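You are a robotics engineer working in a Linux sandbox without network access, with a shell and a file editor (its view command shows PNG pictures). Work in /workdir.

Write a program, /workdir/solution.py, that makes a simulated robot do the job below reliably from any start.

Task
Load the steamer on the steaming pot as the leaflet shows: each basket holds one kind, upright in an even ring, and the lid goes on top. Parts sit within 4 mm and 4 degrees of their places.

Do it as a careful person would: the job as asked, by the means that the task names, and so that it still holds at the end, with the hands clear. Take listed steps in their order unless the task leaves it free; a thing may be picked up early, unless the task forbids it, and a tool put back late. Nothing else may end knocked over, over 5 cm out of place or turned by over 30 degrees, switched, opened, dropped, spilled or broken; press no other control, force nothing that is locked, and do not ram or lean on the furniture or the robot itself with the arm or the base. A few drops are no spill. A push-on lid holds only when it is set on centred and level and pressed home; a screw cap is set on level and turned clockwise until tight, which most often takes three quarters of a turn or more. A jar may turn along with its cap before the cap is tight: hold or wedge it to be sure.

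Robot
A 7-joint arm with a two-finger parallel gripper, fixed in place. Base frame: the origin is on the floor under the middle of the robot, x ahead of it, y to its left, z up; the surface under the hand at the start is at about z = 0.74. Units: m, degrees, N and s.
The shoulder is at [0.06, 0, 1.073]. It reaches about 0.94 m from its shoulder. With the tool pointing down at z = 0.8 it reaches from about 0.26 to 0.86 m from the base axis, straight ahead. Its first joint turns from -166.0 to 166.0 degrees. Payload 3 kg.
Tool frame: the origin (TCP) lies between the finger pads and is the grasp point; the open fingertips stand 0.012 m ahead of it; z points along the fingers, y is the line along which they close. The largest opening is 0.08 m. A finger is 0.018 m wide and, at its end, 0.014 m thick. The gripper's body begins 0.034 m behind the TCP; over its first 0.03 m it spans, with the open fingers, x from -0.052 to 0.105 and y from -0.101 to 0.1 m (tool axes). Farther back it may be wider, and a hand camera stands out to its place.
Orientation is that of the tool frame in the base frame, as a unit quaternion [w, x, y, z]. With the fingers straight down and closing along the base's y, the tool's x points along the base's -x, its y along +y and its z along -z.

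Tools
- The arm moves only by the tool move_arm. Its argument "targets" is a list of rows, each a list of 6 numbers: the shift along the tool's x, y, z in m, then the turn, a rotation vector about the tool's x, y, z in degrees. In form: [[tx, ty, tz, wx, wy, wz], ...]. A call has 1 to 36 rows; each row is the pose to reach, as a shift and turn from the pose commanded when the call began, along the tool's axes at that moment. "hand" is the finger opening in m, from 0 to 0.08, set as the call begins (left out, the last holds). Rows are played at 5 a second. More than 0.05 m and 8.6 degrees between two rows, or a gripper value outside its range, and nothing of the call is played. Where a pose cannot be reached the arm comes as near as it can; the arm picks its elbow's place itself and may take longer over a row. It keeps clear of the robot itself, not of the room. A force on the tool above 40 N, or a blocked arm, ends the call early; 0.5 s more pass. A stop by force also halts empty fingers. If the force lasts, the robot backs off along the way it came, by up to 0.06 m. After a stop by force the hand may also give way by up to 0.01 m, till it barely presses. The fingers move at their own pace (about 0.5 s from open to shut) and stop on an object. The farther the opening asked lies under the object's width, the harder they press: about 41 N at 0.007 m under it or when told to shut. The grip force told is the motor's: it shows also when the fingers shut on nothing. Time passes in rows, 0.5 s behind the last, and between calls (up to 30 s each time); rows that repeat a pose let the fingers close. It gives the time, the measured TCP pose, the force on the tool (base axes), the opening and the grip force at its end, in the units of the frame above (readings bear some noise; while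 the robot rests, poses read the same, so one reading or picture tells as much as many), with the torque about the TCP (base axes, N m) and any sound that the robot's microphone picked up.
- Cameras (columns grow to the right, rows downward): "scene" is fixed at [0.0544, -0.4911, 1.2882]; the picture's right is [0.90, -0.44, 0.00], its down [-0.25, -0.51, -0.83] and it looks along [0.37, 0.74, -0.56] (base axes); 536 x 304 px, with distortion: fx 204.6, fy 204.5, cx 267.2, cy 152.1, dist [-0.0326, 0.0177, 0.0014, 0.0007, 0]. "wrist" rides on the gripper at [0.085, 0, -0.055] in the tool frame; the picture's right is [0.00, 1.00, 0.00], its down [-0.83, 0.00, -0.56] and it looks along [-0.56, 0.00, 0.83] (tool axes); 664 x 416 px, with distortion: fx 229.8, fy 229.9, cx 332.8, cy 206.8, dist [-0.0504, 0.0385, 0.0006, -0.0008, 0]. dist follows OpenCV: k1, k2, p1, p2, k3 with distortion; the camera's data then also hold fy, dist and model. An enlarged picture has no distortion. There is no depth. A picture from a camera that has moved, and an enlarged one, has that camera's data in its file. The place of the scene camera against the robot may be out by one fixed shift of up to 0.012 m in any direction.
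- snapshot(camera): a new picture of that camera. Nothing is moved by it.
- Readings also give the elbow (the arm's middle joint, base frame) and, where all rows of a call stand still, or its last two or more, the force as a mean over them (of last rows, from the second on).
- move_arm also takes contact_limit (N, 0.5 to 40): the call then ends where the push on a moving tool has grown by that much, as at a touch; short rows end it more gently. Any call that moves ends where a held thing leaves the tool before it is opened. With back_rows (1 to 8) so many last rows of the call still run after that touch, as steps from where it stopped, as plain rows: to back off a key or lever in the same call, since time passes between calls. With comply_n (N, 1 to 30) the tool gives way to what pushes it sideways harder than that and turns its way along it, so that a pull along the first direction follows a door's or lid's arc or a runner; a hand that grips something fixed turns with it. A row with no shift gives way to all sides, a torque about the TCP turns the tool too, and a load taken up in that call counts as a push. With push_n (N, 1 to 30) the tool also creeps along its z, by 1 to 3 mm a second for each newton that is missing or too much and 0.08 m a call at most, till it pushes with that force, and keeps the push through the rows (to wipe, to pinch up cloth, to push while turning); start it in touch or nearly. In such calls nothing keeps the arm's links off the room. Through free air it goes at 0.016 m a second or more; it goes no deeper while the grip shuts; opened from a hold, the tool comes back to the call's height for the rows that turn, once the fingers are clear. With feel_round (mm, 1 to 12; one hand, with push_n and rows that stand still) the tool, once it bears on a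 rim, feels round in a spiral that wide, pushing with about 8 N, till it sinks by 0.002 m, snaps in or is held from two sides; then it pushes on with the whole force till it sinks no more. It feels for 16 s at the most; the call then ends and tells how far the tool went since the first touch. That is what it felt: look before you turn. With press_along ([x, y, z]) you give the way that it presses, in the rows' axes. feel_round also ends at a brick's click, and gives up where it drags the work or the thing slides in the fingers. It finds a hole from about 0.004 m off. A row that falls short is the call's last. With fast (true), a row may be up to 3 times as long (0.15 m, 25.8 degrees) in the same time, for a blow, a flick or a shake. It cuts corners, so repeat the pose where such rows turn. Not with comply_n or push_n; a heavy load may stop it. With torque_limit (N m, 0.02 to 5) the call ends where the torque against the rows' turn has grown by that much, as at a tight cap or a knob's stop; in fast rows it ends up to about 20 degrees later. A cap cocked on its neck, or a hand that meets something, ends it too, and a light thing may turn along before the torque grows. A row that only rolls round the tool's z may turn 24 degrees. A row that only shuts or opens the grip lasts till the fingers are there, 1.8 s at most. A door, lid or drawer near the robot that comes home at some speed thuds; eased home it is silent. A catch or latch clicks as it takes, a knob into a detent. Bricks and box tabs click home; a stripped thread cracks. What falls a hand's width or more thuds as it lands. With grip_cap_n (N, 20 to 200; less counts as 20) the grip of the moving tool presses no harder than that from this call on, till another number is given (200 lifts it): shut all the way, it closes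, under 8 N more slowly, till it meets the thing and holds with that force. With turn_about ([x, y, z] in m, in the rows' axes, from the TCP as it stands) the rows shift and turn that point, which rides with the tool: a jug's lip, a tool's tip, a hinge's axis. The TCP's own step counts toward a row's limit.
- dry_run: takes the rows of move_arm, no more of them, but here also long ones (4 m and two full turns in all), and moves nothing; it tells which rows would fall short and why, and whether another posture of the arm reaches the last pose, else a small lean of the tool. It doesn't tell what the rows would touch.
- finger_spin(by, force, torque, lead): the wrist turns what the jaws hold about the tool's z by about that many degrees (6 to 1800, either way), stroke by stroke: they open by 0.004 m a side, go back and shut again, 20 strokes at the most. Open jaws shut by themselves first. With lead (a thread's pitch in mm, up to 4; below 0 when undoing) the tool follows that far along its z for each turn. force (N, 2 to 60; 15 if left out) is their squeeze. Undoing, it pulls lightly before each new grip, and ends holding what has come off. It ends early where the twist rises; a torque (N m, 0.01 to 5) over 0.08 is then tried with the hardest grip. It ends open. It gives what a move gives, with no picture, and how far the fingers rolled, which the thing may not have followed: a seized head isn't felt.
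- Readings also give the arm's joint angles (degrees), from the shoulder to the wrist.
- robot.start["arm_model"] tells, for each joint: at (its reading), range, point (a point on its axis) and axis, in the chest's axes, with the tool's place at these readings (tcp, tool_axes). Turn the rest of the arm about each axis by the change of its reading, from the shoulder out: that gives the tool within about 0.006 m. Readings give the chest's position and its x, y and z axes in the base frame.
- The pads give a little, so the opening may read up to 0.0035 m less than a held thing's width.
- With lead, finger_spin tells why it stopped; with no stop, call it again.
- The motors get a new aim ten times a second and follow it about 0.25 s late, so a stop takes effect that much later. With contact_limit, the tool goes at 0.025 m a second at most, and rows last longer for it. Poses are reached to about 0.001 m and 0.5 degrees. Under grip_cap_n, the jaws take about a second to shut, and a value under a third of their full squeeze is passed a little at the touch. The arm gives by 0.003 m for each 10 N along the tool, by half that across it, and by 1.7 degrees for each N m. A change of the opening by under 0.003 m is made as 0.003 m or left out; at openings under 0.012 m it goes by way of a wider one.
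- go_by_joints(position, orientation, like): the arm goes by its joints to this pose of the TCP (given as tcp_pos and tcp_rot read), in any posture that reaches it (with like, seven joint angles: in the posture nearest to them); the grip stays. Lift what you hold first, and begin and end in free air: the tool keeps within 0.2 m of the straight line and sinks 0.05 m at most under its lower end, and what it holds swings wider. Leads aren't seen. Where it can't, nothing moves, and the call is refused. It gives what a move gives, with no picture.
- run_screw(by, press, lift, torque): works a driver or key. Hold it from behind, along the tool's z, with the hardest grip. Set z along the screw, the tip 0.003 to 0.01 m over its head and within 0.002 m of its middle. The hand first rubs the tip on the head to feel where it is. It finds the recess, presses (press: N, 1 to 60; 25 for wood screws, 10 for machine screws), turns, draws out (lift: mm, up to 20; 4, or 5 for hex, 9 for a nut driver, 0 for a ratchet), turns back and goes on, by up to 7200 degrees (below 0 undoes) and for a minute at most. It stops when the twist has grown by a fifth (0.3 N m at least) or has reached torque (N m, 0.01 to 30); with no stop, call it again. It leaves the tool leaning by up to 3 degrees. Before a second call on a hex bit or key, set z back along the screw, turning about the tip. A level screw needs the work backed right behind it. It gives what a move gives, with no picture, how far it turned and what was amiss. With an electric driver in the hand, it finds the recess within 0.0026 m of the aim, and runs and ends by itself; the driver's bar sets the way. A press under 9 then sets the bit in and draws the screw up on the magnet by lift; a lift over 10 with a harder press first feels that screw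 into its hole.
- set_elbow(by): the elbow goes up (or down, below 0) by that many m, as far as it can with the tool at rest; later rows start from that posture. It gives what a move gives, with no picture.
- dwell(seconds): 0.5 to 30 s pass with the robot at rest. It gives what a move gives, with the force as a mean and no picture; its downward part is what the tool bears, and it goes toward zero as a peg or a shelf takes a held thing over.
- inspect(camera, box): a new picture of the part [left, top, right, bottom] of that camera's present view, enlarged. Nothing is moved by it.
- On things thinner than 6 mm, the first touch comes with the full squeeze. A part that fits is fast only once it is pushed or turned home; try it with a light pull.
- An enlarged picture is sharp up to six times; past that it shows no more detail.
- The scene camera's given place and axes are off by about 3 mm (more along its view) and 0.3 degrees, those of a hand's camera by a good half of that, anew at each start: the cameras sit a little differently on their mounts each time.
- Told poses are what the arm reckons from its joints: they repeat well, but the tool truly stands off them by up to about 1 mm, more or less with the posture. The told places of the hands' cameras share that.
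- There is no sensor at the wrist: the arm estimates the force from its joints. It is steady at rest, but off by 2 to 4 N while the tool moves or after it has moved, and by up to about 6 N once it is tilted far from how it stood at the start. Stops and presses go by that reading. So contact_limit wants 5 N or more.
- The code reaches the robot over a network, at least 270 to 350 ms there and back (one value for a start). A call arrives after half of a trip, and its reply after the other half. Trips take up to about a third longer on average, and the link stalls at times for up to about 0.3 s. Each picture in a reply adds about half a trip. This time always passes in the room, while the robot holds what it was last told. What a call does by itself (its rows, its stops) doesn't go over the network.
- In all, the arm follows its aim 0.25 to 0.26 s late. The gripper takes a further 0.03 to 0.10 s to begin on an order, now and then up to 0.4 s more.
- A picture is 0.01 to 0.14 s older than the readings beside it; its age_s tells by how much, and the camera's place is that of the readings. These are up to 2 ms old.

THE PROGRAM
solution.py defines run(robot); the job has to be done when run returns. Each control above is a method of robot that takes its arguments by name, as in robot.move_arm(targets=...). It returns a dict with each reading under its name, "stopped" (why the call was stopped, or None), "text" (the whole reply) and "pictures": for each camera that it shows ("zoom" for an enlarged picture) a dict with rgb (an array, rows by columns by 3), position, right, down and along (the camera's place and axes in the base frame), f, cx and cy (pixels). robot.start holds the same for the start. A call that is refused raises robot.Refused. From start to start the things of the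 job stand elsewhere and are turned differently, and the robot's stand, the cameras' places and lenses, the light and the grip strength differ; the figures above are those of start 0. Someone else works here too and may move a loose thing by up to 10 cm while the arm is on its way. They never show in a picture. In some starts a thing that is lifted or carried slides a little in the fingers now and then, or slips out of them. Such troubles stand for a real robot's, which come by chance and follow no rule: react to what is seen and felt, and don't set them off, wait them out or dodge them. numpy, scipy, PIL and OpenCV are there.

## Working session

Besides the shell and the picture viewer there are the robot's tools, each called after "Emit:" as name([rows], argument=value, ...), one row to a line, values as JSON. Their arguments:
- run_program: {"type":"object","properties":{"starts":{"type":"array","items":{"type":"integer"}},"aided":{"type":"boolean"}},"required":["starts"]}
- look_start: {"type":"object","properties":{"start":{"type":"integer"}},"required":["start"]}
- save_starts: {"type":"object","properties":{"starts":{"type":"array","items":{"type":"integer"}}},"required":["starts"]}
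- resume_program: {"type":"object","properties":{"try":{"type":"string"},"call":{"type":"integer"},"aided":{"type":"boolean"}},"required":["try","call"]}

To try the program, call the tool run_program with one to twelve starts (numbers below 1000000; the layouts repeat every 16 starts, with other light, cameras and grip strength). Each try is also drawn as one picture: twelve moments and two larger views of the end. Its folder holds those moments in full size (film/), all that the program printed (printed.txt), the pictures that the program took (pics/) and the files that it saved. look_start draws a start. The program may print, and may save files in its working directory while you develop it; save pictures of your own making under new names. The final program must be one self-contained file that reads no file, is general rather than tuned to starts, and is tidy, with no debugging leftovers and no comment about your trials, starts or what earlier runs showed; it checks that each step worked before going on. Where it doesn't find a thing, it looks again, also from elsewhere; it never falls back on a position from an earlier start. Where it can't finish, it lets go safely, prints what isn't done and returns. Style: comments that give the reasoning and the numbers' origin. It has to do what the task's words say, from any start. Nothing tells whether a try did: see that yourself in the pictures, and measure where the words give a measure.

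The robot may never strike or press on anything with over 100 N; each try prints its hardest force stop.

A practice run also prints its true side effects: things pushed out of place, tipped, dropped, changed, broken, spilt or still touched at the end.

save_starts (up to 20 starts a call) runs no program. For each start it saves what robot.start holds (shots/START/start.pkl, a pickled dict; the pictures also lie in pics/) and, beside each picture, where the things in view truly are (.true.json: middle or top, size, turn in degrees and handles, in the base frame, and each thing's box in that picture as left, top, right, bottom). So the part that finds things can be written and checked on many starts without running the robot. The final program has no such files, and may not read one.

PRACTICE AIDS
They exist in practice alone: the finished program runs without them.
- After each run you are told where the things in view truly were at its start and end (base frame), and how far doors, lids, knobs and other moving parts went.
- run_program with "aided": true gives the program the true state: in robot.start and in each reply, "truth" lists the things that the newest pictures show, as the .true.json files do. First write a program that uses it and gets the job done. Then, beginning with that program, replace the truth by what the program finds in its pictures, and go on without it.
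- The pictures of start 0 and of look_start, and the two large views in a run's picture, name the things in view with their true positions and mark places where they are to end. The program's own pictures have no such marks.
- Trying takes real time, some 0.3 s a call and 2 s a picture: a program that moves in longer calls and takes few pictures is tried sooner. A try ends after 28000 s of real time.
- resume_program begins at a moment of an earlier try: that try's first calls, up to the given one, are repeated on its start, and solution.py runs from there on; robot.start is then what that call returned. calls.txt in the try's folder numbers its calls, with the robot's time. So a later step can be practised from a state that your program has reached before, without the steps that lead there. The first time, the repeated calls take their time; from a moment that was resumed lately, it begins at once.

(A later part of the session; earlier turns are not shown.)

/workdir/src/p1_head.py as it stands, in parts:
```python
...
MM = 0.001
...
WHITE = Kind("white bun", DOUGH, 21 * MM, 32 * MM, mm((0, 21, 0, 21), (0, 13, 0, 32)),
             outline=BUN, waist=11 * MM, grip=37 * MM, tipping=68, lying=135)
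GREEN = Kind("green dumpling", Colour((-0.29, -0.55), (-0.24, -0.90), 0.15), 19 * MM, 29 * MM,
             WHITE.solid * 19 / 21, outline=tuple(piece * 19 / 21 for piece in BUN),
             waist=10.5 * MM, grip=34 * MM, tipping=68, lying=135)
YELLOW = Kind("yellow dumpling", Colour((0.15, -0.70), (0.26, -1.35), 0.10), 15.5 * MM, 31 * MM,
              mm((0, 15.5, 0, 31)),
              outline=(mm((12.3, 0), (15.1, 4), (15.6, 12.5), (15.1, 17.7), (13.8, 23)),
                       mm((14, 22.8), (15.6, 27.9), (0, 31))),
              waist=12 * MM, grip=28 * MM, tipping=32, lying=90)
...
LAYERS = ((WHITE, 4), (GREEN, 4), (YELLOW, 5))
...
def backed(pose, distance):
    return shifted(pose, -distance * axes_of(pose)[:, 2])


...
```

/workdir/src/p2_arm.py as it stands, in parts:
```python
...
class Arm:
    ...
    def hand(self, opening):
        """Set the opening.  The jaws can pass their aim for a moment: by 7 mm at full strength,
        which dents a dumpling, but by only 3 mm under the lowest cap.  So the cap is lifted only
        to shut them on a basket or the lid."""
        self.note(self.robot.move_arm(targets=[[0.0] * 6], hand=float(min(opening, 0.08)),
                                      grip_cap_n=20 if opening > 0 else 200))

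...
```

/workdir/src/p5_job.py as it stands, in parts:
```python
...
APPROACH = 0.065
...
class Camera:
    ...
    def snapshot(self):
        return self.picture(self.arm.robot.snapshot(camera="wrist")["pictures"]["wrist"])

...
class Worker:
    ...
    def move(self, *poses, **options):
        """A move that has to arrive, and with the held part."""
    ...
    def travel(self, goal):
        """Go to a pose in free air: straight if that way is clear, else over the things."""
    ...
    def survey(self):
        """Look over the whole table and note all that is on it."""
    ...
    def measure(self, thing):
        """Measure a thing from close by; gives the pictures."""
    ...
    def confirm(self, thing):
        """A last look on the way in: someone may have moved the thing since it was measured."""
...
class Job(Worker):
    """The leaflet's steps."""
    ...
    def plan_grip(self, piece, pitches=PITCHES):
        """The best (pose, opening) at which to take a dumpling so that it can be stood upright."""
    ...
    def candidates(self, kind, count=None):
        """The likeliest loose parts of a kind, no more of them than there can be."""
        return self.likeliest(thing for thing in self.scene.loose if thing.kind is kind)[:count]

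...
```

```bash
cd /workdir; for s in 51 53 57; do echo == $s; grep -E 'took|stopped|SETB' runs/025_start$s/dev.txt | sed -E 's/ J \[.*//; s/ +/ /g; s/stopped stopped in//; s/the held thing left the tool; the commande/LEFT/' | cut -c1-170 | grep -v -E 'open (30|50) '; done
```

```text
== 51
 110.8 c56 p23 took [503. 345.8 765.3 114.9 0. 0. ] open 52 gap 33.0 F 3.3 Fs [2.6, 2.7] mid [-0.1 0. 2.2]
 149.8 c79 p27 took [700.6 438.7 756.6 37.8 0. 0. ] open 45 gap 24.8 F 2.2 Fs [0.1, 0.0, 2.4, 2.7] mid [0. 0. 3.1]
 238.3 c127 p41 took [617.7 197.2 765.8 77.9 0. 0. ] open 56 gap 37.2 F 2.9 Fs [3.1, 3.0] mid [0.4 0. 1.9]
 290.6 c154 p51  row 1: LEFT F 0.0 gap 0.0365
 295.7 c157 p51  row 1: LEFT F 0.1 gap 0.0363
 299.5 c160 p51  row 1: LEFT F 0.6 gap 0.0344
 304.2 c162 p51 took [705.8 163.7 761.1 135.2 -20. 0. ] open 56 gap 34.9 F 0.9 Fs [0.8, 0.0, 0.6, 1.3] mid [ 0.7 -0. 1.2]
 327.4 c177 p55  row 1: LEFT F 0.0 gap 0.0374
 337.8 c183 p55 took [650.8 181.7 765. 46.3 0. 0. ] open 56 gap 35.9 F 1.3 Fs [1.2, 1.7, 1.5] mid [0. 0. 1.8]
 394.1 c213 p65 took [432. 515.8 819.2 89.4 0. 0. ] open 48 gap 35.5 F 2.5 Fs [0.9, 0.6, 2.2, 2.3] mid [ 0.8 -0. 1.6]
 439.8 c240 p75  row 1: LEFT F 1.0 gap 0.0372
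 442.9 c241 p75 took [432.4 515.5 819.2 94.2 -5. 0. ] open 48 gap 37.2 F 1.6 Fs [1.2, 1.3] mid [ 0.5 -0. 1.9]
 498.6 c272 p85 took [701. 79.2 755.7 25.1 0. 0. ] open 56 gap 36.1 F 3.0 Fs [2.9, 2.7] mid [-0.6 -0. 1.9]
 554.0 c300 p95  row 1: LEFT F 6.1 gap 0.0334
 562.1 c304 p96 SETBACK the white bun slipped out of the fingers ag 1.00
 659.7 c354 p116  row 1: LEFT F 4.5 gap 0.0357
 665.5 c356 p116 took [596.6 404.8 765.5 27.7 0. 0. ] open 56 gap 35.7 F 4.7 Fs [6.1, 1.6, 4.5, 4.3] mid [-0.5 -0. 2.1]
 725.9 c387 p126 took [612.7 325. 766.3 17.1 0. 0. ] open 45 gap 26.9 F 1.7 Fs [0.7, 0.9, 1.5, 1.8] mid [0.5 0. 3.5]
 810.6 c431 p141 SETBACK the green dumpling is not where it was ag 0.33
 899.9 c476 p160  row 1: LEFT F 0.4 gap 0.0342
 914.0 c484 p160 took [617.7 281.4 765.1 47. 0. 0. ] open 52 gap 31.5 F 2.0 Fs [0.4, 1.1, 1.4, 0.8, 2.5, 2.5] mid [ 0.3 -0. 2.6]
 956.1 c507 p168 took [433.2 273. 765.2 47.1 0. 0. ] open 52 gap 33.0 F 2.9 Fs [3.0, 2.9] mid [0.3 0. 3.1]
1016.3 c536 p178 took [841.8 226.1 757. 154.9 10. 0. ] open 52 gap 32.8 F 2.8 Fs [3.4, 2.8] mid [0.3 0. 4.9]
1089.6 c566 p188 took [763.9 456.3 756.6 59. -20. 0. ] open 52 gap 32.8 F 2.4 Fs [1.9, 3.1] mid [-0.3 0. 5.3]
1118.5 c583 p192 took [591.6 334.4 765. 155. 0. 0. ] open 52 gap 32.5 F 2.9 Fs [3.1, 2.4] mid [-0.2 0. 2.7]
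1274.9 c666 p218 took [687.2 323.3 766.6 -39.1 0. 0. ] open 45 gap 26.9 F 3.8 Fs [3.6, 4.4] mid [-0.7 0. 2.7]
1318.3 c689 p226 took [703.3 260.3 766.9 210.5 0. 0. ] open 45 gap 26.7 F 4.3 Fs [0.2, 4.9, 3.9] mid [-1. -0. 3.2]
1367.1 c716 p234  row 1: LEFT F 1.0 gap 0.0271
1370.3 c717 p234 took [611.8 228.7 766.6 12.4 0. 0. ] open 45 gap 27.1 F 1.3 Fs [0.1, 1.4, 1.3] mid [-0.2 -0. 3.4]
1412.7 c739 p242  row 1: LEFT F 4.2 gap 0.0269
1418.2 c741 p242 took [631.2 28. 757.3 91.5 0. 0. ] open 45 gap 26.9 F 4.5 Fs [0.2, 4.2, 3.9] mid [-0.1 0. 3. ]
1469.7 c768 p250 took [470.2 122.3 757. 70.6 0. 0. ] open 45 gap 26.9 F 3.2 Fs [3.4, 3.3] mid [ 0.5 -0. 3.6]
== 53
 117.0 c61 p24 SETBACK the green dumpling is not where it was ag 0.00
 225.4 c117 p48 took [193.3 320.6 755.4 156.3 0. 0. ] open 52 gap 33.1 F 2.9 Fs [3.1, 2.3] mid [-0.5 0. 2.9]
 270.3 c136 p52 took [476.9 373.8 758.8 -40.1 25. 0. ] open 45 gap 27.6 F 2.2 Fs [3.8, 1.9] mid [1.2 0. 5.3]
 302.4 c154 p56 took [592.3 319.5 767. 132.5 0. 0. ] open 45 gap 28.3 F 2.5 Fs [2.2, 1.8] mid [0.6 0. 3. ]
 337.2 c174 p60 took [302.8 166.5 757.1 168.6 -5. 0. ] open 45 gap 27.8 F 1.9 Fs [2.1, 1.1, 1.6, 2.0] mid [0.6 0. 3.6]
 381.4 c199 p66  row 4: the force on the tool changed by as much a F 25.0 gap 0.0053
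 383.1 c199 p66 STOP stopped in row 4: the force on the tool changed by as much as was asked; the commanded pose now lies on the row's line, as far along as the tool got 
 427.2 c223 p74 took [656.6 176. 765.8 -42.1 0. 0. ] open 56 gap 37.9 F 2.5 Fs [22.4, 2.8] mid [ 0.1 -0. 1.7]
 466.1 c245 p82  row 1: LEFT F 14.1 gap 0.0325
 471.5 c247 p82 took [606.5 226.2 765.9 26.7 0. 0. ] open 56 gap 37.6 F 2.5 Fs [14.1, 2.7] mid [ 0.3 -0. 1.9]
 520.1 c274 p91 SETBACK the white bun slipped out of the fingers ag 0.96
 616.1 c323 p110 took [688.9 334.4 755.9 -14. 0. 0. ] open 56 gap 36.4 F 3.8 Fs [1.2, 2.0, 2.1, 0.1, 4.1, 3.7] mid [ 0.3 -0. 1.6]
 665.4 c347 p118 took [268.4 219.8 756. 112.9 5. 0. ] open 56 gap 37.9 F 2.8 Fs [2.8, 3.2] mid [ 0.1 -0. 1.5]
 709.3 c371 p126 took [552.2 316.9 766.8 130. 0. 0. ] open 45 gap 27.8 F 1.6 Fs [1.7] mid [ 0.5 -0. 2.8]
 831.5 c442 p146 took [472.1 97.2 765. -68. 0. 0. ] open 52 gap 34.3 F 1.9 Fs [0.2, 3.2, 17.7, 1.4] mid [0.8 0. 2.9]
 882.8 c470 p154 took [364.5 206.2 765.3 132.4 0. 0. ] open 52 gap 33.4 F 1.9 Fs [2.2, 2.0] mid [0.5 0. 3.1]
 929.0 c497 p162 took [524.4 193.8 766.8 122. 0. 0. ] open 52 gap 33.9 F 2.1 Fs [2.9, 1.9] mid [-0.3 0. 3.8]
 967.7 c519 p170  row 1: LEFT F 0.1 gap 0.034
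 977.7 c525 p170 took [ 93. 631.5 756.8 127.2 0. 0. ] open 52 gap 33.0 F 2.7 Fs [0.0, 2.7, 2.4] mid [ 0.2 -0. 4.4]
1023.1 c549 p178 took [552.5 316.6 766.8 137.1 0. 0. ] open 45 gap 27.9 F 2.6 Fs [3.1, 2.8] mid [0.3 0. 2.9]
1155.2 c625 p198 took [575.3 111.8 769.2 42.7 -25. 0. ] open 45 gap 27.4 F 2.8 Fs [3.2, 2.4] mid [1. 0. 4.2]
1189.7 c644 p202 took [559.3 91.9 767. 72.7 0. 0. ] open 45 gap 27.6 F 1.7 Fs [1.8, 2.3] mid [-0.5 -0. 3.2]
1229.1 c665 p210  row 1: LEFT F 13.8 gap 0.0238
1238.3 c670 p210 took [553.7 316.7 766.7 2.9 10. 0. ] open 45 gap 27.1 F 1.9 Fs [13.8, 0.8, 22.1, 1.4] mid [ 0.3 -0. 2.6]
1294.1 c705 p218  row 1: LEFT F 0.1 gap 0.0244
1299.0 c707 p218 took [492.1 -14.9 756.7 93.5 0. 0. ] open 45 gap 25.0 F 1.2 Fs [2.3, 0.8, 17.9, 13.4, 0.1, 17.6, 9.7, 0.7, 1.4] mid [-0.3 -0. 3.6]
1351.2 c736 p228  row 1: LEFT F 12.5 gap 0.0231
1364.9 c744 p228 took [410.9 38.7 757.1 11. 0. 0. ] open 45 gap 25.3 F 1.7 Fs [12.5, 0.9, 0.7, 2.4, 2.3] mid [0.5 0. 4.1]
1422.9 c774 p238 took [758.3 170.8 757.4 -7.3 0. 0. ] open 45 gap 28.1 F 2.6 Fs [4.0, 2.4] mid [ 0. -0. 3.1]
== 57
 112.5 c59 p24 took [422. 297.3 759.6 -45.3 5. 0. ] open 52 gap 34.3 F 2.8 Fs [2.0, 1.4] mid [ 1.3 -0. 3.3]
 155.0 c81 p29 took [523.2 439.9 758.5 -31.3 10. 0. ] open 52 gap 34.8 F 0.0 Fs [2.0, 1.2, 3.5, 3.1] mid [0.5 0. 5.6]
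 176.3 c91 p31 SETBACK the yellow dumpling is not where it was ag 0.02
 286.1 c150 p55 took [509. 304.7 766.8 86.8 0. 0. ] open 45 gap 28.1 F 3.3 Fs [3.4, 3.5] mid [ 0.6 -0. 4. ]
 318.6 c168 p59  row 5: LEFT F 25.0 gap 0.0
 320.2 c168 p59 STOP stopped in row 5: LEFTd pose is now the measured one goal [293.6 687.3 845.4 180.2 -0.5 0.1] at [293.8 686.8 833.9 180.2 -0.3 0.2] [56.6, 50.0, 19.0,
 321.4 c169 p59 SETBACK the basket slipped out of the fingers ag 0.88
 420.7 c223 p82 took [519.8 264.3 766.4 66.3 0. 0. ] open 45 gap 28.6 F 2.3 Fs [31.9, 32.1, 2.4, 2.3] mid [ 0.3 -0. 3.2]
 507.3 c270 p96 took [492.3 83. 764.5 49.4 -10. 0. ] open 56 gap 37.2 F 1.9 Fs [2.4, 2.2] mid [1.6 0. 5.9]
 542.3 c291 p100 took [483.1 58.9 755.2 39.1 0. 0. ] open 56 gap 36.7 F 1.8 Fs [2.6, 2.7] mid [ 0.1 -0. 1.7]
 583.8 c314 p108 took [604.1 321.9 765. 227.6 0. 0. ] open 56 gap 37.4 F 2.3 Fs [3.1, 2.9] mid [-0. 0. 2.]
 634.4 c340 p116 took [765.8 331.5 755. 62.7 0. 0. ] open 56 gap 37.0 F 2.5 Fs [2.4, 2.7] mid [0.5 0. 2.4]
 682.5 c368 p124 took [328.8 205.2 755. 219.7 0. 0. ] open 56 gap 36.7 F 3.4 Fs [3.7, 2.9] mid [0.2 0. 2.3]
 728.2 c391 p132 took [519.7 264.2 766. 131.4 0. 0. ] open 45 gap 28.3 F 2.4 Fs [2.4, 1.9] mid [-0.2 -0. 3.8]
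 816.6 c440 p146 took [569.3 171.5 764.6 87.4 0. 0. ] open 52 gap 34.6 F 1.6 Fs [7.8, 15.7, 2.1] mid [-0.4 -0. 2.9]
 862.0 c464 p154 took [650.9 222.1 768.2 69.4 -25. 0. ] open 52 gap 34.3 F 2.0 Fs [3.0, 2.0] mid [ 0.8 -0. 4.9]
 898.6 c483 p158 took [654.4 183.2 765.1 50.9 0. 0. ] open 52 gap 33.8 F 2.4 Fs [2.5, 2.4] mid [0.3 0. 2.7]
 949.0 c511 p168 took [208.7 338.6 754.8 15.5 0. 0. ] open 52 gap 34.6 F 2.5 Fs [3.2, 1.9] mid [-0.3 -0. 3.3]
1002.2 c540 p178 took [801. 211.6 754.5 -69.3 0. 0. ] open 52 gap 33.8 F 2.5 Fs [3.0, 2.3] mid [0.3 0. 3.2]
1057.4 c568 p188 took [521.1 264.9 766. 198.5 0. 0. ] open 45 gap 28.6 F 2.0 Fs [2.3, 2.2] mid [-0.1 0. 3.4]
1146.6 c615 p202 took [398.3 235. 766.6 122.4 0. 0. ] open 45 gap 28.6 F 2.1 Fs [2.2, 2.3] mid [ 0.3 -0. 3. ]
1189.6 c639 p210 took [471.8 151.6 766.6 -52.6 0. 0. ] open 45 gap 28.3 F 3.1 Fs [2.2, 2.6] mid [-0.5 0. 3.1]
1239.1 c666 p218 took [573.7 73.5 766.5 109.3 0. 0. ] open 45 gap 28.3 F 1.0 Fs [9.6, 18.7, 1.5] mid [ 0.5 -0. 2.8]
1288.5 c691 p226  row 1: LEFT F 0.2 gap 0.0271
1301.2 c699 p226 took [520.7 264.1 766.5 109.3 -10. 0. ] open 45 gap 25.0 F 2.7 Fs [8.9, 0.1, 0.2, 0.7, 28.6, 1.0, 0.2, 2.7, 2.1] mid [-0.2 -0. 2.9]
1360.9 c732 p237 SETBACK the yellow dumpling slipped out of the fingers ag 0.97
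1475.3 c792 p258 took [353.2 412.6 915.7 32.8 0. 0. ] open 45 gap 25.0 F 3.0 Fs [2.2, 2.2, 0.0, 0.9, 0.6, 0.7, 0.8, 3.0, 3.1] mid [-0.2 0. 3.5]
1527.6 c821 p268 took [651. 70.7 756.6 104.5 0. 0. ] open 45 gap 28.3 F 1.5 Fs [1.5, 1.7] mid [ 0.4 -0. 3.1]
```

```bash
cd /workdir && grep -n -B6 -A8 -m1 'STOP it fell' runs/025_start59/dev.txt | cut -c1-520; grep -h TRUERING runs/025*/dev.txt | cut -c16-90 | awk '{printf "%s | ", $0} NR%3==0{print ""}'
```

```text
181-1080.2 c603 p190 RING [-1.1 -0.6  1.1] t0 [-0.1 -1.2  1.2] t0 [-1.3  0.2  1.1] t0 [-0.6  0.1  1.2] t0
182-1092.5 c608 p192 measure yellow [386.5 263.5 740.1] tilt 0.1 turn 0.0 ag 0.90  | err [-0.5  1.5  0.6] true tilt 0 yaw 11.0
183-1128.3 c612 p193  confirm yellow ag 1.00
184-1132.3 c614 p194  confirm yellow ag 0.76
185-1141.1 c620 p194  took [379.4 256.9 759.2  48.8 -19.3   0. ] open 39 gap 27.4 F 4.1 Fs [2.7, 1.1, 3.8, 3.0] mid [-6.8  0.   8. ] J [-8.2, 16.7, 30.0, 147.7, -121.7, -1.3, 92.7]
186-1151.6 c625 p194  let go [414.3 117.5 762.   49.  -15.    0. ] yellow [419.1 123.9 742. ] tilt 4.5 turn 0.3  | err [0.9 0.8 2.4] true tilt 0 yaw 12.0
187:1156.4 c629 p195 STOP it fell short goal [391.6 148.6 826.9 -40.8   0.    0. ] at [393.3 107.3 823.9  27.5  -0.8  -0.3] [62.1, 30.4, -55.2, 137.9, -130.4, -32.9, 119.2] [0.3, -1.4, 0.0] 'out of reach, approached as far as the arm can: row 4 (row 4: joint 6, 7 at its end (1 is at the shoulder); short by 0.006 m and 7.0 degrees)'
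188-1156.4 c629 p195 SETBACK the arm stopped: it fell short ag 0.76
189-1157.4 c630 p195 STOP it fell short goal [392.9 107.3 853.9  27.5  -0.8  -0.3] at [392.3 106.7 830.4  27.8  -1.2  -0.1] [63.0, 29.0, -56.4, 138.5, -131.3, -32.9, 119.4] [-0.2, -1.2, -0.7] 'out of reach, approached as far as the arm can: row 1 (row 1: joint 6, 7 at its end (1 is at the shoulder); short by 0.009 m and 1.0 degrees)'
190-1158.4 c631 p195 STOP it fell short goal [ 392.3  106.7 1120.    27.8    0.     0. ] at [391.6 106.  833.3  28.1  -1.7   0.1] [63.1, 28.0, -56.7, 139.0, -131.6, -32.5, 118.8] [0.2, -0.6, -0.2] 'out of reach, approached as far as the arm can: row 1 (row 1: joint 6, 7 at its end (1 is at the shoulder); short by 0.021 m and 0.0 degrees)'
191-1158.4 c631 p195 SETBACK the arm stopped: it fell short ag 0.76
192-1159.4 c632 p195 STOP it fell short goal [390.8 105.6 863.3  28.1  -1.7   0.1] at [390.6 105.1 839.3  28.1  -2.3  -0.3] [64.7, 26.8, -58.3, 139.6, -132.7, -32.1, 119.7] [-0.2, -2.0, -0.5] 'out of reach, approached as far as the arm can: row 1 (row 1: joint 6, 7 at its end (1 is at the shoulder); short by 0.009 m and 1.0 degrees)'
193-1160.5 c633 p195 STOP it fell short goal [ 390.6  105.1 1120.    28.1    0.     0. ] at [390.4 104.4 843.5  28.1  -2.3  -0.3] [66.0, 26.7, -59.8, 139.7, -133.0, -32.7, 119.8] [0.3, -1.8, -0.9] 'out of reach, approached as far as the arm can: row 1 (row 1: joint 6, 7 at its end (1 is at the shoulder); short by 0.02 m and 0.0 degrees)'
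194-1160.5 c633 p195 SETBACK the arm stopped: it fell short ag 0.76
195-1161.5 c634 p195 STOP it fell short goal [389.3 104.  873.5  28.1  -2.3  -0.3] at [388.9 104.  848.9  28.1  -2.8  -0.2] [67.5, 25.7, -61.5, 140.3, -133.3, -32.7, 119.8] [0.9, -0.5, 0.2] 'out of reach, approached as far as the arm can: row 1 (row 1: joint 6, 7 at its end (1 is at the shoulder); short by 0.009 m and 1.0 degrees)'
4 TRUERING w 4 pot 1.0/t1 0.0/t0 1.0/t0 1.0/t0 | 4 TRUERING g 4 pot 1.0/t0 1.0/t0 1.4/t0 1.0/t0 | 4 TRUERING y 4 pot 0.7/t0 0.8/t0 2.8/t0 1.1/t0 | 
 TRUERING w 4 pot 2.4/t0 1.9/t0 0.2/t0 0.8/t0 | 8 TRUERING g 4 pot 2.5/t0 0.8/t0 2.2/t0 0.9/t0 | 9 TRUERING y 4 pot 2.1/t0 3.0/t0 0.7/t0 1.9/t0 | 
 TRUERING w 4 pot 2.4/t0 1.2/t0 1.8/t0 1.1/t0 | 7 TRUERING g 4 pot 3.2/t0 1.1/t0 1.1/t0 2.8/t0 | 3 TRUERING y 4 pot 1.0/t0 0.9/t0 1.2/t0 1.2/t0 | 
2 TRUERING w 4 pot 1.0/t0 0.0/t0 1.0/t0 0.0/t0 | 8 TRUERING g 4 pot 0.0/t0 1.0/t0 1.0/t0 1.0/t0 | 4 TRUERING y 4 pot 1.7/t0 1.5/t0 1.6/t0 0.6/t0 | 
 TRUERING w 4 pot 1.2/t0 1.3/t0 1.2/t0 1.0/t0 | 5 TRUERING g 4 pot 1.0/t0 1.6/t0 0.7/t0 1.0/t0 | 6 TRUERING y 4 pot 0.8/t0 1.3/t0 0.8/t0 2.1/t0 | 
2 TRUERING w 4 pot 2.1/t0 1.1/t0 1.1/t0 1.3/t0 | 4 TRUERING g 4 pot 1.4/t0 1.5/t0 1.1/t0 1.3/t0 | 4 TRUERING y 4 pot 1.6/t0 1.5/t0 1.2/t0 0.9/t0 | 
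 TRUERING w 4 pot 1.0/t0 1.7/t0 1.6/t0 1.2/t0 | 9 TRUERING g 4 pot 1.0/t0 1.0/t0 0.7/t0 1.0/t0 | 3 TRUERING y 4 pot 1.6/t0 2.0/t0 1.4/t0 1.1/t0 | 
1 TRUERING w 4 pot 1.7/t0 0.8/t0 0.8/t0 0.7/t0 | 5 TRUERING g 4 pot 1.6/t0 2.5/t0 1.6/t0 2.2/t0 | 9 TRUERING y 4 pot 1.1/t0 1.2/t0 1.0/t0 1.9/t0 | 
 TRUERING w 4 pot 1.4/t0 1.1/t0 0.6/t0 1.6/t0 | 3 TRUERING g 4 pot 1.2/t0 0.4/t0 1.9/t0 1.1/t0 | 9 TRUERING y 4 pot 1.0/t0 1.2/t0 2.3/t0 1.3/t0 | 
8 TRUERING w 4 pot 2.0/t0 1.0/t0 1.0/t0 1.4/t0 | 4 TRUERING g 4 pot 2.2/t0 1.0/t0 1.0/t0 0.0/t0 | 2 TRUERING y 4 pot 3.2/t0 2.7/t0 1.5/t0 2.0/t0 | 
 TRUERING w 4 pot 1.4/t0 2.0/t0 1.4/t0 1.4/t0 | 8 TRUERING g 4 pot 1.0/t0 2.2/t0 1.4/t0 1.0/t0 | 0 TRUERING y 4 pot 2.5/t0 1.4/t0 0.7/t0 2.2/t0 | 
 TRUERING w 4 pot 2.1/t0 0.9/t0 1.1/t0 1.1/t0 | 6 TRUERING g 4 pot 1.3/t0 0.2/t0 1.9/t0 1.9/t0 | 
```

```bash
cd /workdir && cp solution.py work/sol_025.py && cat > solution.py <<'EOF'
import numpy as np, time
def run(robot):
    out=open('log.txt','w')
    def rd(r): return '%.2f:%.1f/%.1f%s'%(r['time']-t0,r['finger_gap']*1e3,r['grip_force'],'!' if r.get('stopped') else '')
    r=robot.dry_run(targets=[[0,0,0.001,0,0,0]]); print(sorted(r),file=out)
    quick='finger_gap' in r
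    r=robot.snapshot(camera='wrist'); print(sorted(r),file=out)
    s=1
    for cap in (20,200):
      for a,b in ((45,28),(34,28),(31,28)):
        for mode in ('still','shift'):
          for k in range(4):
            robot.move_arm(targets=[[0]*6],hand=a*1e-3,grip_cap_n=cap); r=robot.dwell(seconds=1.5); t0=r['time']; L=[rd(r)]
            s=-s
            r=robot.move_arm(targets=[[0,0,0.0015*s*(mode=='shift'),0,0,0]],hand=b*1e-3,grip_cap_n=cap); L.append(rd(r))
            if k==0: print(repr(r['text'][:900]),file=out) if (cap,a,mode)==(20,45,'still') else 0
            for i in range(4):
                r=robot.dry_run(targets=[[0,0,0.001,0,0,0]]) if quick else robot.dwell(seconds=0.5); L.append(rd(r))
            print(cap,a,b,mode,' '.join(L),file=out)
EOF
```

```text
(no output)
```

Emit:
run_program(starts=[53,51])

```text
start 53: the program ran to its end; ended at 491 s after 338 calls; force stops 0; side effects: none; picture: runs/026_start53/film.png
truly, at the start (base frame, m): steaming pot middle [0.351, 0.384, 0.77], turned -48.0 degrees; bamboo basket middle [0.246, 0.588, 0.768], turned -46.0 degrees; white bun middle [0.693, 0.331, 0.756], turned 91.0 degrees; white bun middle [0.656, 0.175, 0.766], turned 163.0 degrees; white bun middle [0.606, 0.226, 0.766], turned 119.0 degrees; white bun middle [0.268, 0.218, 0.756], turned -159.0 degrees; bamboo basket middle [0.133, 0.809, 0.768], turned 26.0 degrees; round green dumpling middle [0.364, 0.206, 0.764], turned -64.0 degrees; round green dumpling middle [0.193, 0.32, 0.754], turned 27.0 degrees; round green dumpling middle [0.472, 0.097, 0.764], turned 18.0 degrees; round green dumpling middle [0.482, 0.264, 0.764], turned -140.0 degrees; bamboo basket middle [0.127, 0.445, 0.768],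 turned 41.0 degrees; open yellow dumpling middle [0.592, 0.319, 0.765], turned -173.0 degrees; open yellow dumpling middle [0.758, 0.17, 0.755], turned 115.0 degrees; open yellow dumpling middle [0.473, 0.376, 0.755], turned -130.0 degrees; open yellow dumpling middle [0.411, 0.038, 0.755], turned -158.0 degrees
truly, at the end (base frame, m): steaming pot middle [0.351, 0.384, 0.77], turned -48.0 degrees; bamboo basket middle [0.246, 0.588, 0.768], turned -46.0 degrees; white bun middle [0.693, 0.331, 0.756], turned 91.0 degrees; white bun middle [0.656, 0.175, 0.766], turned 163.0 degrees; white bun middle [0.606, 0.226, 0.766], turned 119.0 degrees; white bun middle [0.268, 0.218, 0.756], turned -159.0 degrees; bamboo basket middle [0.133, 0.809, 0.768], turned 26.0 degrees; round green dumpling middle [0.364, 0.206, 0.764], turned -64.0 degrees; round green dumpling middle [0.193, 0.32, 0.754], turned 27.0 degrees; round green dumpling middle [0.472, 0.097, 0.764], turned 18.0 degrees; round green dumpling middle [0.482, 0.264, 0.764], turned -140.0 degrees; bamboo basket middle [0.127, 0.445, 0.768], turned 41.0 degrees; open yellow dumpling middle [0.592, 0.319, 0.765], turned -173.0 degrees; open yellow dumpling middle [0.758, 0.17, 0.755], turned 115.0 degrees; open yellow dumpling middle [0.473, 0.376, 0.755], turned -130.0 degrees; open yellow dumpling middle [0.411, 0.038, 0.755], turned -158.0 degrees

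start 51: the program ran to its end; ended at 513 s after 338 calls; force stops 0; side effects: none; picture: runs/026_start51/film.png
truly, at the start (base frame, m): steaming pot middle [0.432, 0.476, 0.77], turned -45.0 degrees; bamboo basket middle [0.33, 0.65, 0.768], turned -43.0 degrees; white bun middle [0.596, 0.404, 0.766], turned -51.0 degrees; white bun middle [0.618, 0.198, 0.766], turned 75.0 degrees; white bun middle [0.707, 0.164, 0.761], turned -65.0 degrees; white bun middle [0.701, 0.08, 0.756], turned -48.0 degrees; bamboo basket middle [0.225, 0.848, 0.768], turned 102.0 degrees; round green dumpling middle [0.843, 0.226, 0.754], turned -165.0 degrees; round green dumpling middle [0.503, 0.346, 0.764], turned -89.0 degrees; round green dumpling middle [0.433, 0.274, 0.764], turned -79.0 degrees; round green dumpling middle [0.765, 0.459, 0.754], turned -162.0 degrees; bamboo basket middle [0.187, 0.518, 0.768], turned 36.0 degrees; open yellow dumpling middle [0.687, 0.324, 0.765], turned -103.0 degrees; open yellow dumpling middle [0.704, 0.261, 0.765], turned 2.0 degrees; open yellow dumpling middle [0.632, 0.029, 0.755], turned 153.0 degrees; open yellow dumpling middle [0.471, 0.123, 0.755], turned -61.0 degrees
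truly, at the end (base frame, m): steaming pot middle [0.432, 0.476, 0.77], turned -45.0 degrees; bamboo basket middle [0.33, 0.65, 0.768], turned -43.0 degrees; white bun middle [0.596, 0.404, 0.766], turned -51.0 degrees; white bun middle [0.618, 0.198, 0.766], turned 75.0 degrees; white bun middle [0.707, 0.164, 0.761], turned -65.0 degrees; white bun middle [0.701, 0.08, 0.756], turned -48.0 degrees; bamboo basket middle [0.225, 0.848, 0.768], turned 102.0 degrees; round green dumpling middle [0.843, 0.226, 0.754], turned -165.0 degrees; round green dumpling middle [0.503, 0.346, 0.764], turned -89.0 degrees; round green dumpling middle [0.433, 0.274, 0.764], turned -79.0 degrees; round green dumpling middle [0.765, 0.459, 0.754], turned -162.0 degrees; bamboo basket middle [0.187, 0.518, 0.768], turned 36.0 degrees; open yellow dumpling middle [0.687, 0.324, 0.765], turned -103.0 degrees; open yellow dumpling middle [0.704, 0.261, 0.765], turned 2.0 degrees; open yellow dumpling middle [0.632, 0.029, 0.755], turned 153.0 degrees; open yellow dumpling middle [0.471, 0.123, 0.755], turned -61.0 degrees
```

```bash
cd /workdir && cut -c1-700 runs/026_start53/log.txt; grep -E '^20 ' runs/026_start51/log.txt
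```

```text
['every row is in reach', 'pictures', 'stopped', 'text']
['pictures', 'stopped', 'taken', 'text']
"time: 5.9\ntcp_pos: [0.4846, -0.0275, 0.9984]\ntcp_rot: [0.0, 0.0, 1.0, 0.0]\nforce: [0.0, -0.1, 0.0]\nmean force: [0.02, -0.01, 0.0]\nwrist_torque: [0.02, 0.0, 0.0]\nfinger_gap: 0.029\ngrip_force: 0.1\njoint angles: [-2.4, -15.4, -1.3, 147.1, -0.5, 48.2, -3.4]\nelbow: [0.056, -0.0021, 1.4001]\njoints allow a turn about the tool's z of: [130.0, -250.0]\nchest position: [0.0002, -0.0, 1.0732]\nchest axes: [[1.0, 0.0, 0.0], [0.0, 1.0, 0.0], [0.0, 0.0, 1.0]]"
20 45 28 still 0.00:45.0/0.1 1.30:29.0/0.1 2.60:29.0/0.0 3.90:29.0/0.0 5.20:29.0/0.0 6.60:29.0/0.0
20 45 28 still 0.00:45.0/0.1 1.40:27.6/0.1 2.70:27.6/0.1 4.10:27.6/0.0 5.40:27.6/0.1 6.70:27.6/0.1
20 45 28 still 0.00:44.5/0.1 1.40:28.6/0.1 2.80:28.6/0.1 4.10:28.6/0.0 5.40:28.6/0.0 6.70:28.6/0.0
20 45 28 still 0.00:44.5/0.0 1.40:30.1/0.1 2.70:27.1/0.0 4.00:27.1/0.0 5.30:27.1/0.1 6.60:27.1/0.1
20 45 28 shift 0.00:45.1/0.1 1.50:27.8/0.1 2.90:27.8/0.1 4.20:27.8/0.2 5.50:27.8/0.1 6.80:27.8/0.0
20 45 28 shift 0.00:44.7/0.0 1.50:28.6/0.1 2.80:28.6/0.0 4.20:28.6/0.0 5.50:28.6/0.0 6.80:28.6/0.2
20 45 28 shift 0.00:44.7/0.2 1.00:28.6/0.2 2.30:28.6/0.0 3.60:28.6/0.1 4.90:28.6/0.0 6.30:28.6/0.0
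20 45 28 shift 0.00:44.7/0.1 1.60:27.1/0.0 2.90:27.1/0.2 4.20:27.1/0.0 5.60:27.1/0.1 6.90:27.1/0.1
20 34 28 still 0.00:34.2/0.1 1.20:28.2/0.1 2.60:28.2/0.0 3.90:28.2/0.0 5.20:28.2/0.1 6.50:28.2/0.1
20 34 28 still 0.00:34.2/0.1 1.20:28.2/0.0 2.50:28.2/0.0 3.90:28.2/0.2 5.20:28.2/0.1 6.50:28.2/0.1
20 34 28 still 0.00:34.2/0.0 1.00:28.2/0.0 2.30:28.2/0.0 3.60:28.2/0.0 5.00:28.2/0.0 6.30:28.2/0.1
20 34 28 still 0.00:34.2/0.1 1.30:28.2/0.0 2.60:28.2/0.1 3.90:28.2/0.0 5.20:28.2/0.0 6.60:28.2/0.1
20 34 28 shift 0.00:34.2/0.1 1.50:28.2/0.0 2.80:28.2/0.0 4.20:28.2/0.0 5.50:28.2/0.1 6.80:28.2/0.2
20 34 28 shift 0.00:34.2/0.1 1.00:28.2/0.0 2.30:28.2/0.0 3.60:28.2/0.1 5.00:28.2/0.0 6.30:28.2/0.1
20 34 28 shift 0.00:34.2/0.1 1.10:28.2/0.0 2.40:28.2/0.0 3.70:28.2/0.0 5.00:28.2/0.0 6.30:28.2/0.0
20 34 28 shift 0.00:34.2/0.1 1.50:28.2/0.0 2.90:28.2/0.1 4.20:28.2/0.1 5.50:28.2/0.1 6.80:28.2/0.0
20 31 28 still 0.00:31.2/0.1 1.60:28.2/0.1 2.90:28.2/0.0 4.20:28.2/0.1 5.50:28.2/0.1 6.80:28.2/0.0
20 31 28 still 0.00:31.2/0.0 1.50:28.2/0.0 2.90:28.2/0.0 4.20:28.2/0.1 5.50:28.2/0.2 6.80:28.2/0.1
20 31 28 still 0.00:31.2/0.1 1.00:28.2/0.0 2.30:28.2/0.1 3.60:28.2/0.0 5.00:28.2/0.1 6.30:28.2/0.2
20 31 28 still 0.00:31.2/0.0 1.60:28.2/0.0 2.90:28.2/0.1 4.20:28.2/0.0 5.50:28.2/0.1 6.80:28.2/0.2
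20 31 28 shift 0.00:31.2/0.1 1.50:28.2/0.1 2.90:28.2/0.0 4.20:28.2/0.1 5.50:28.2/0.1 6.80:28.2/0.0
20 31 28 shift 0.00:31.2/0.1 1.50:28.2/0.0 2.80:28.2/0.0 4.20:28.2/0.0 5.50:28.2/0.0 6.80:28.2/0.2
20 31 28 shift 0.00:31.2/0.2 1.00:28.2/0.1 2.30:28.2/0.1 3.70:28.2/0.0 5.00:28.2/0.2 6.30:28.2/0.1
20 31 28 shift 0.00:31.2/0.1 1.50:28.2/0.1 2.90:28.2/0.0 4.20:28.2/0.1 5.50:28.2/0.1 6.80:28.2/0.1
200 45 28 still 0.00:45.1/0.0 1.30:28.2/0.0 2.60:28.2/0.0 4.00:28.2/0.2 5.30:28.2/0.2 6.60:28.2/0.1
200 45 28 still 0.00:45.1/0.0 1.20:28.2/0.0 2.50:28.2/0.0 3.80:28.2/0.2 5.10:28.2/0.1 6.50:28.2/0.0
200 45 28 still 0.00:45.1/0.1 1.30:28.2/0.1 2.60:28.2/0.1 3.90:28.2/0.0 5.30:28.2/0.1 6.60:28.2/0.2
200 45 28 still 0.00:45.1/0.1 1.30:28.2/0.1 2.60:28.2/0.0 3.90:28.2/0.2 5.20:28.2/0.1 6.50:28.2/0.1
200 45 28 shift 0.00:45.1/0.1 1.50:28.2/0.1 2.90:28.2/0.1 4.20:28.2/0.1 5.50:28.2/0.0 6.80:28.2/0.0
200 45 28 shift 0.00:45.1/0.1 1.10:28.2/0.1 2.40:28.2/0.0 3.70:28.2/0.0 5.00:28.2/0.1 6.40:28.2/0.0
200 45 28 shift 0.00:45.1/0.0 1.50:28.2/0.1 2.90:28.2/0.1 4.20:28.2/0.0 5.50:28.2/0.2 6.90:28.2/0.1
200 45 28 shift 0.00:45.1/0.1 1.50:28.2/0.1 2.90:28.2/0.2 4.20:28.2/0.0 5.50:28.2/0.1 6.80:28.2/0.0
200 34 28 still 0.00:34.2/0.1 1.20:28.2/0.0 2.50:28.2/0.1 3.90:28.2/0.0 5.20:28.2/0.1 6.50:28.2/0.1
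200 34 28 still 0.00:34.2/0.2 1.10:28.2/0.1 2.40:28.2/0.0 3.70:28.2/0.1 5.10:28.2/0.1 6.40:28.2/0.1
200 34 28 still 0.00:34.2/0.0 1.10:28.2/0.0 2.40:28.2/0.1 3.80:28.2/0.1 5.20:28.2/0.2 6.50:28.2/0.0
200 34 28 still 0.00:34.2/0.0 1.30:28.2/0.0 2.60:28.2/0.0 3.90:28.2/0.1 5.30:28.2/0.1 6.60:28.2/0.0
200 34 28 shift 0.00:34.2/0.1 1.60:28.2/0.2 2.90:28.2/0.0 4.20:28.2/0.0 5.50:28.2/0.1 6.90:28.2/0.0
200 34 28 shift 0.00:34.2/0.1 1.60:28.2/0.0 2.90:28.2/0.0 4.20:28.2/0.2 5.50:28.2/0.1 6.80:28.2/0.1
200 34 28 shift 0.00:34.2/0.0 1.50:28.2/0.0 2.90:28.2/0.0 4.20:28.2/0.1 5.50:28.2/0.1 6.80:28.2/0.0
200 34 28 shift 0.00:34.2/0.1 1.50:28.2/0.1 2.80:28.2/0.2 4.20:28.2/0.1 5.50:28.2/0.0 6.80:28.2/0.0
200 31 28 still 0.00:31.2/0.1 1.00:28.2/0.1 2.30:28.2/0.1 3.70:28.2/0.2 5.00:28.2/0.1 6.30:28.2/0.0
200 31 28 still 0.00:31.2/0.1 1.50:28.2/0.0 2.80:28.2/0.0 4.10:28.2/0.0 5.50:28.2/0.1 6.80:28.2/0.0
200 31 28 still 0.00:31.2/0.1 1.10:28.2/0.1 2.40:28.2/0.0 3.70:28.2/0.0 5.10:28.2/0.0 6.40:28.2/0.1
200 31 28 still 0.00:31.2/0.1 1.50:28.2/0.0 2.90:28.2/0.1 4.20:28.2/0.1 5.50:28.2/0.1 6.80:28.2/0.0
200 31 28 shift 0.00:31.2/0.1 1.00:28.2/0.0 2.30:28.2/0.2 3.60:28.2/0.0 5.00:28.2/0.1 6.30:28.2/0.1
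200 31 28 shift 0.00:31.2/0.1 1.60:28.2/0.1 2.90:28.2/0.1 4.20:28.2/0.1 5.50:28.2/0.1 6.80:28.2/0.0
200 31 28 shift 0.00:31.2/0.1 1.60:28.2/0.1 2.90:28.2/0.0 4.20:28.2/0.1 5.50:28.2/0.0 6.90:28.2/0.0
200 31 28 shift 0.00:31.2/0.1 1.50:28.2/0.1 2.90:28.2/0.2 4.20:28.2/0.1 5.50:28.2/0.0 6.80:28.2/0.1
20 45 28 still 0.00:46.2/0.0 1.60:28.3/0.0 3.00:28.3/0.1 4.50:28.3/0.1 5.80:28.3/0.1 7.20:28.3/0.0
20 45 28 still 0.00:45.4/0.1 2.20:27.3/0.0 3.50:27.3/0.1 4.90:27.3/0.0 6.30:27.3/0.1 7.60:27.3/0.0
20 45 28 still 0.00:45.4/0.1 1.50:30.4/0.0 2.80:27.3/0.1 4.20:27.3/0.1 5.60:27.3/0.1 7.00:27.3/0.0
20 45 28 still 0.00:45.4/0.1 1.40:27.7/0.0 2.80:27.7/0.1 4.20:27.7/0.1 5.60:27.7/0.0 6.90:27.7/0.0
20 45 28 shift 0.00:44.7/0.0 1.10:29.8/0.0 2.40:29.8/0.0 3.80:29.8/0.1 5.20:29.8/0.0 6.60:29.8/0.0
20 45 28 shift 0.00:44.7/0.0 1.60:29.8/0.0 3.00:26.9/0.0 4.30:26.9/0.0 5.70:26.9/0.0 7.10:26.9/0.1
20 45 28 shift 0.00:44.7/0.1 1.70:28.3/0.2 3.00:27.3/0.0 4.50:27.3/0.0 5.80:27.3/0.0 7.10:27.3/0.1
20 45 28 shift 0.00:45.4/0.0 1.10:31.1/0.1 2.40:27.9/0.0 3.80:27.9/0.0 5.20:27.9/0.0 6.60:27.9/0.0
20 34 28 still 0.00:34.0/0.2 1.20:27.9/0.0 2.60:27.9/0.0 4.00:27.9/0.1 5.30:27.9/0.0 6.70:27.9/0.1
20 34 28 still 0.00:34.0/0.1 1.30:29.0/0.1 2.70:29.0/0.1 4.10:29.0/0.0 5.40:29.0/0.0 6.80:29.0/0.0
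20 34 28 still 0.00:34.0/0.1 1.30:29.0/0.0 2.70:29.0/0.0 4.00:29.0/0.1 5.40:29.0/0.1 6.80:29.0/0.1
20 34 28 still 0.00:34.0/0.0 1.20:29.0/0.1 2.70:29.0/0.0 4.00:29.0/0.0 5.40:29.0/0.1 6.80:29.0/0.0
20 34 28 shift 0.00:34.0/0.1 1.60:29.0/0.2 3.00:29.0/0.2 4.30:29.0/0.1 5.70:29.0/0.0 7.10:29.0/0.0
20 34 28 shift 0.00:34.0/0.1 1.10:29.0/0.1 2.50:29.0/0.1 3.90:29.0/0.0 5.30:29.0/0.0 6.60:29.0/0.0
20 34 28 shift 0.00:34.0/0.0 1.60:29.0/0.0 2.90:29.0/0.0 4.30:29.0/0.1 5.60:29.0/0.0 7.00:29.0/0.0
20 34 28 shift 0.00:34.0/0.1 1.70:29.0/0.0 3.10:29.0/0.1 4.40:29.0/0.1 5.90:29.0/0.0 7.40:29.0/0.0
20 31 28 still 0.00:31.9/0.0 1.60:27.9/0.1 2.90:27.9/0.1 4.30:27.9/0.1 5.70:27.9/0.0 7.00:27.9/0.0
20 31 28 still 0.00:31.1/0.2 1.60:27.9/0.0 3.10:27.9/0.1 4.40:27.9/0.1 5.90:27.9/0.0 7.30:27.9/0.0
20 31 28 still 0.00:31.1/0.0 1.60:27.9/0.0 3.00:27.9/0.0 4.40:27.9/0.1 5.80:27.9/0.1 7.10:27.9/0.1
20 31 28 still 0.00:31.1/0.0 1.10:27.9/0.1 2.50:27.9/0.1 3.90:27.9/0.0 5.20:27.9/0.1 6.60:27.9/0.0
20 31 28 shift 0.00:31.1/0.0 1.60:27.9/0.1 2.90:27.9/0.1 4.30:27.9/0.0 5.80:27.9/0.2 7.10:27.9/0.1
20 31 28 shift 0.00:31.1/0.2 1.10:27.9/0.1 2.50:27.9/0.0 3.80:27.9/0.0 5.30:27.9/0.1 6.70:27.9/0.1
20 31 28 shift 0.00:31.1/0.0 1.50:27.9/0.1 2.90:27.9/0.1 4.20:27.9/0.1 5.60:27.9/0.0 7.10:27.9/0.0
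20 31 28 shift 0.00:31.1/0.0 1.60:27.9/0.1 3.00:27.9/0.0 4.40:27.9/0.0 5.70:27.9/0.0 7.20:27.9/0.1
```

```bash
cd /workdir && cat > work/x1.py <<'EOF'


STRAT={'A':(20,[17,0]),'B':(20,[6,0]),'C':(20,[6,3,0]),'D':(200,[6,0]),'E':(200,[6,3,0])}
def run(robot):
    out=open('log.txt','w',buffering=1)
    job=Job(robot); job.survey(); arm=job.arm; n=0
    def rd(r): return '%.1f/%.1f%s'%(r['finger_gap']*1e3,r['grip_force'],'!' if r.get('stopped') else '')
    for kind in (YELLOW,WHITE,GREEN):
        for piece in job.candidates(kind,dict(LAYERS)[kind]):
            try:
                job.measure(piece)
                plan=piece.tilt<3 and job.plan_grip(piece,[0.0])
                if not plan: continue
                arm.hand(plan[1]); job.travel(backed(plan[0],APPROACH)); job.confirm(piece); job.move(plan[0],step=0.01,contact_limit=10)
                name='ABCDE'[n%5]; n+=1; cap,steps=STRAT[name]
                print('#',name,kind.name,(piece.foot*1e3).round(),file=out)
                for k in range(16):
                    L=[]
                    for d in steps:
                        r=robot.move_arm(targets=[[0.0]*6],hand=float(kind.grip+d*MM),grip_cap_n=cap); L.append(rd(r))
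                    r=robot.dwell(seconds=0.5); L.append(rd(r))
                    print(name,kind.name[0],kind.grip*1e3,' '.join(L),file=out)
                arm.hand(plan[1]); job.move(backed(arm.pose,APPROACH),step=0.015)
            except Setback as why: print('skip',why,file=out)
EOF
cat src/p*.py work/x1.py > solution.py
```

```text
(no output)
```

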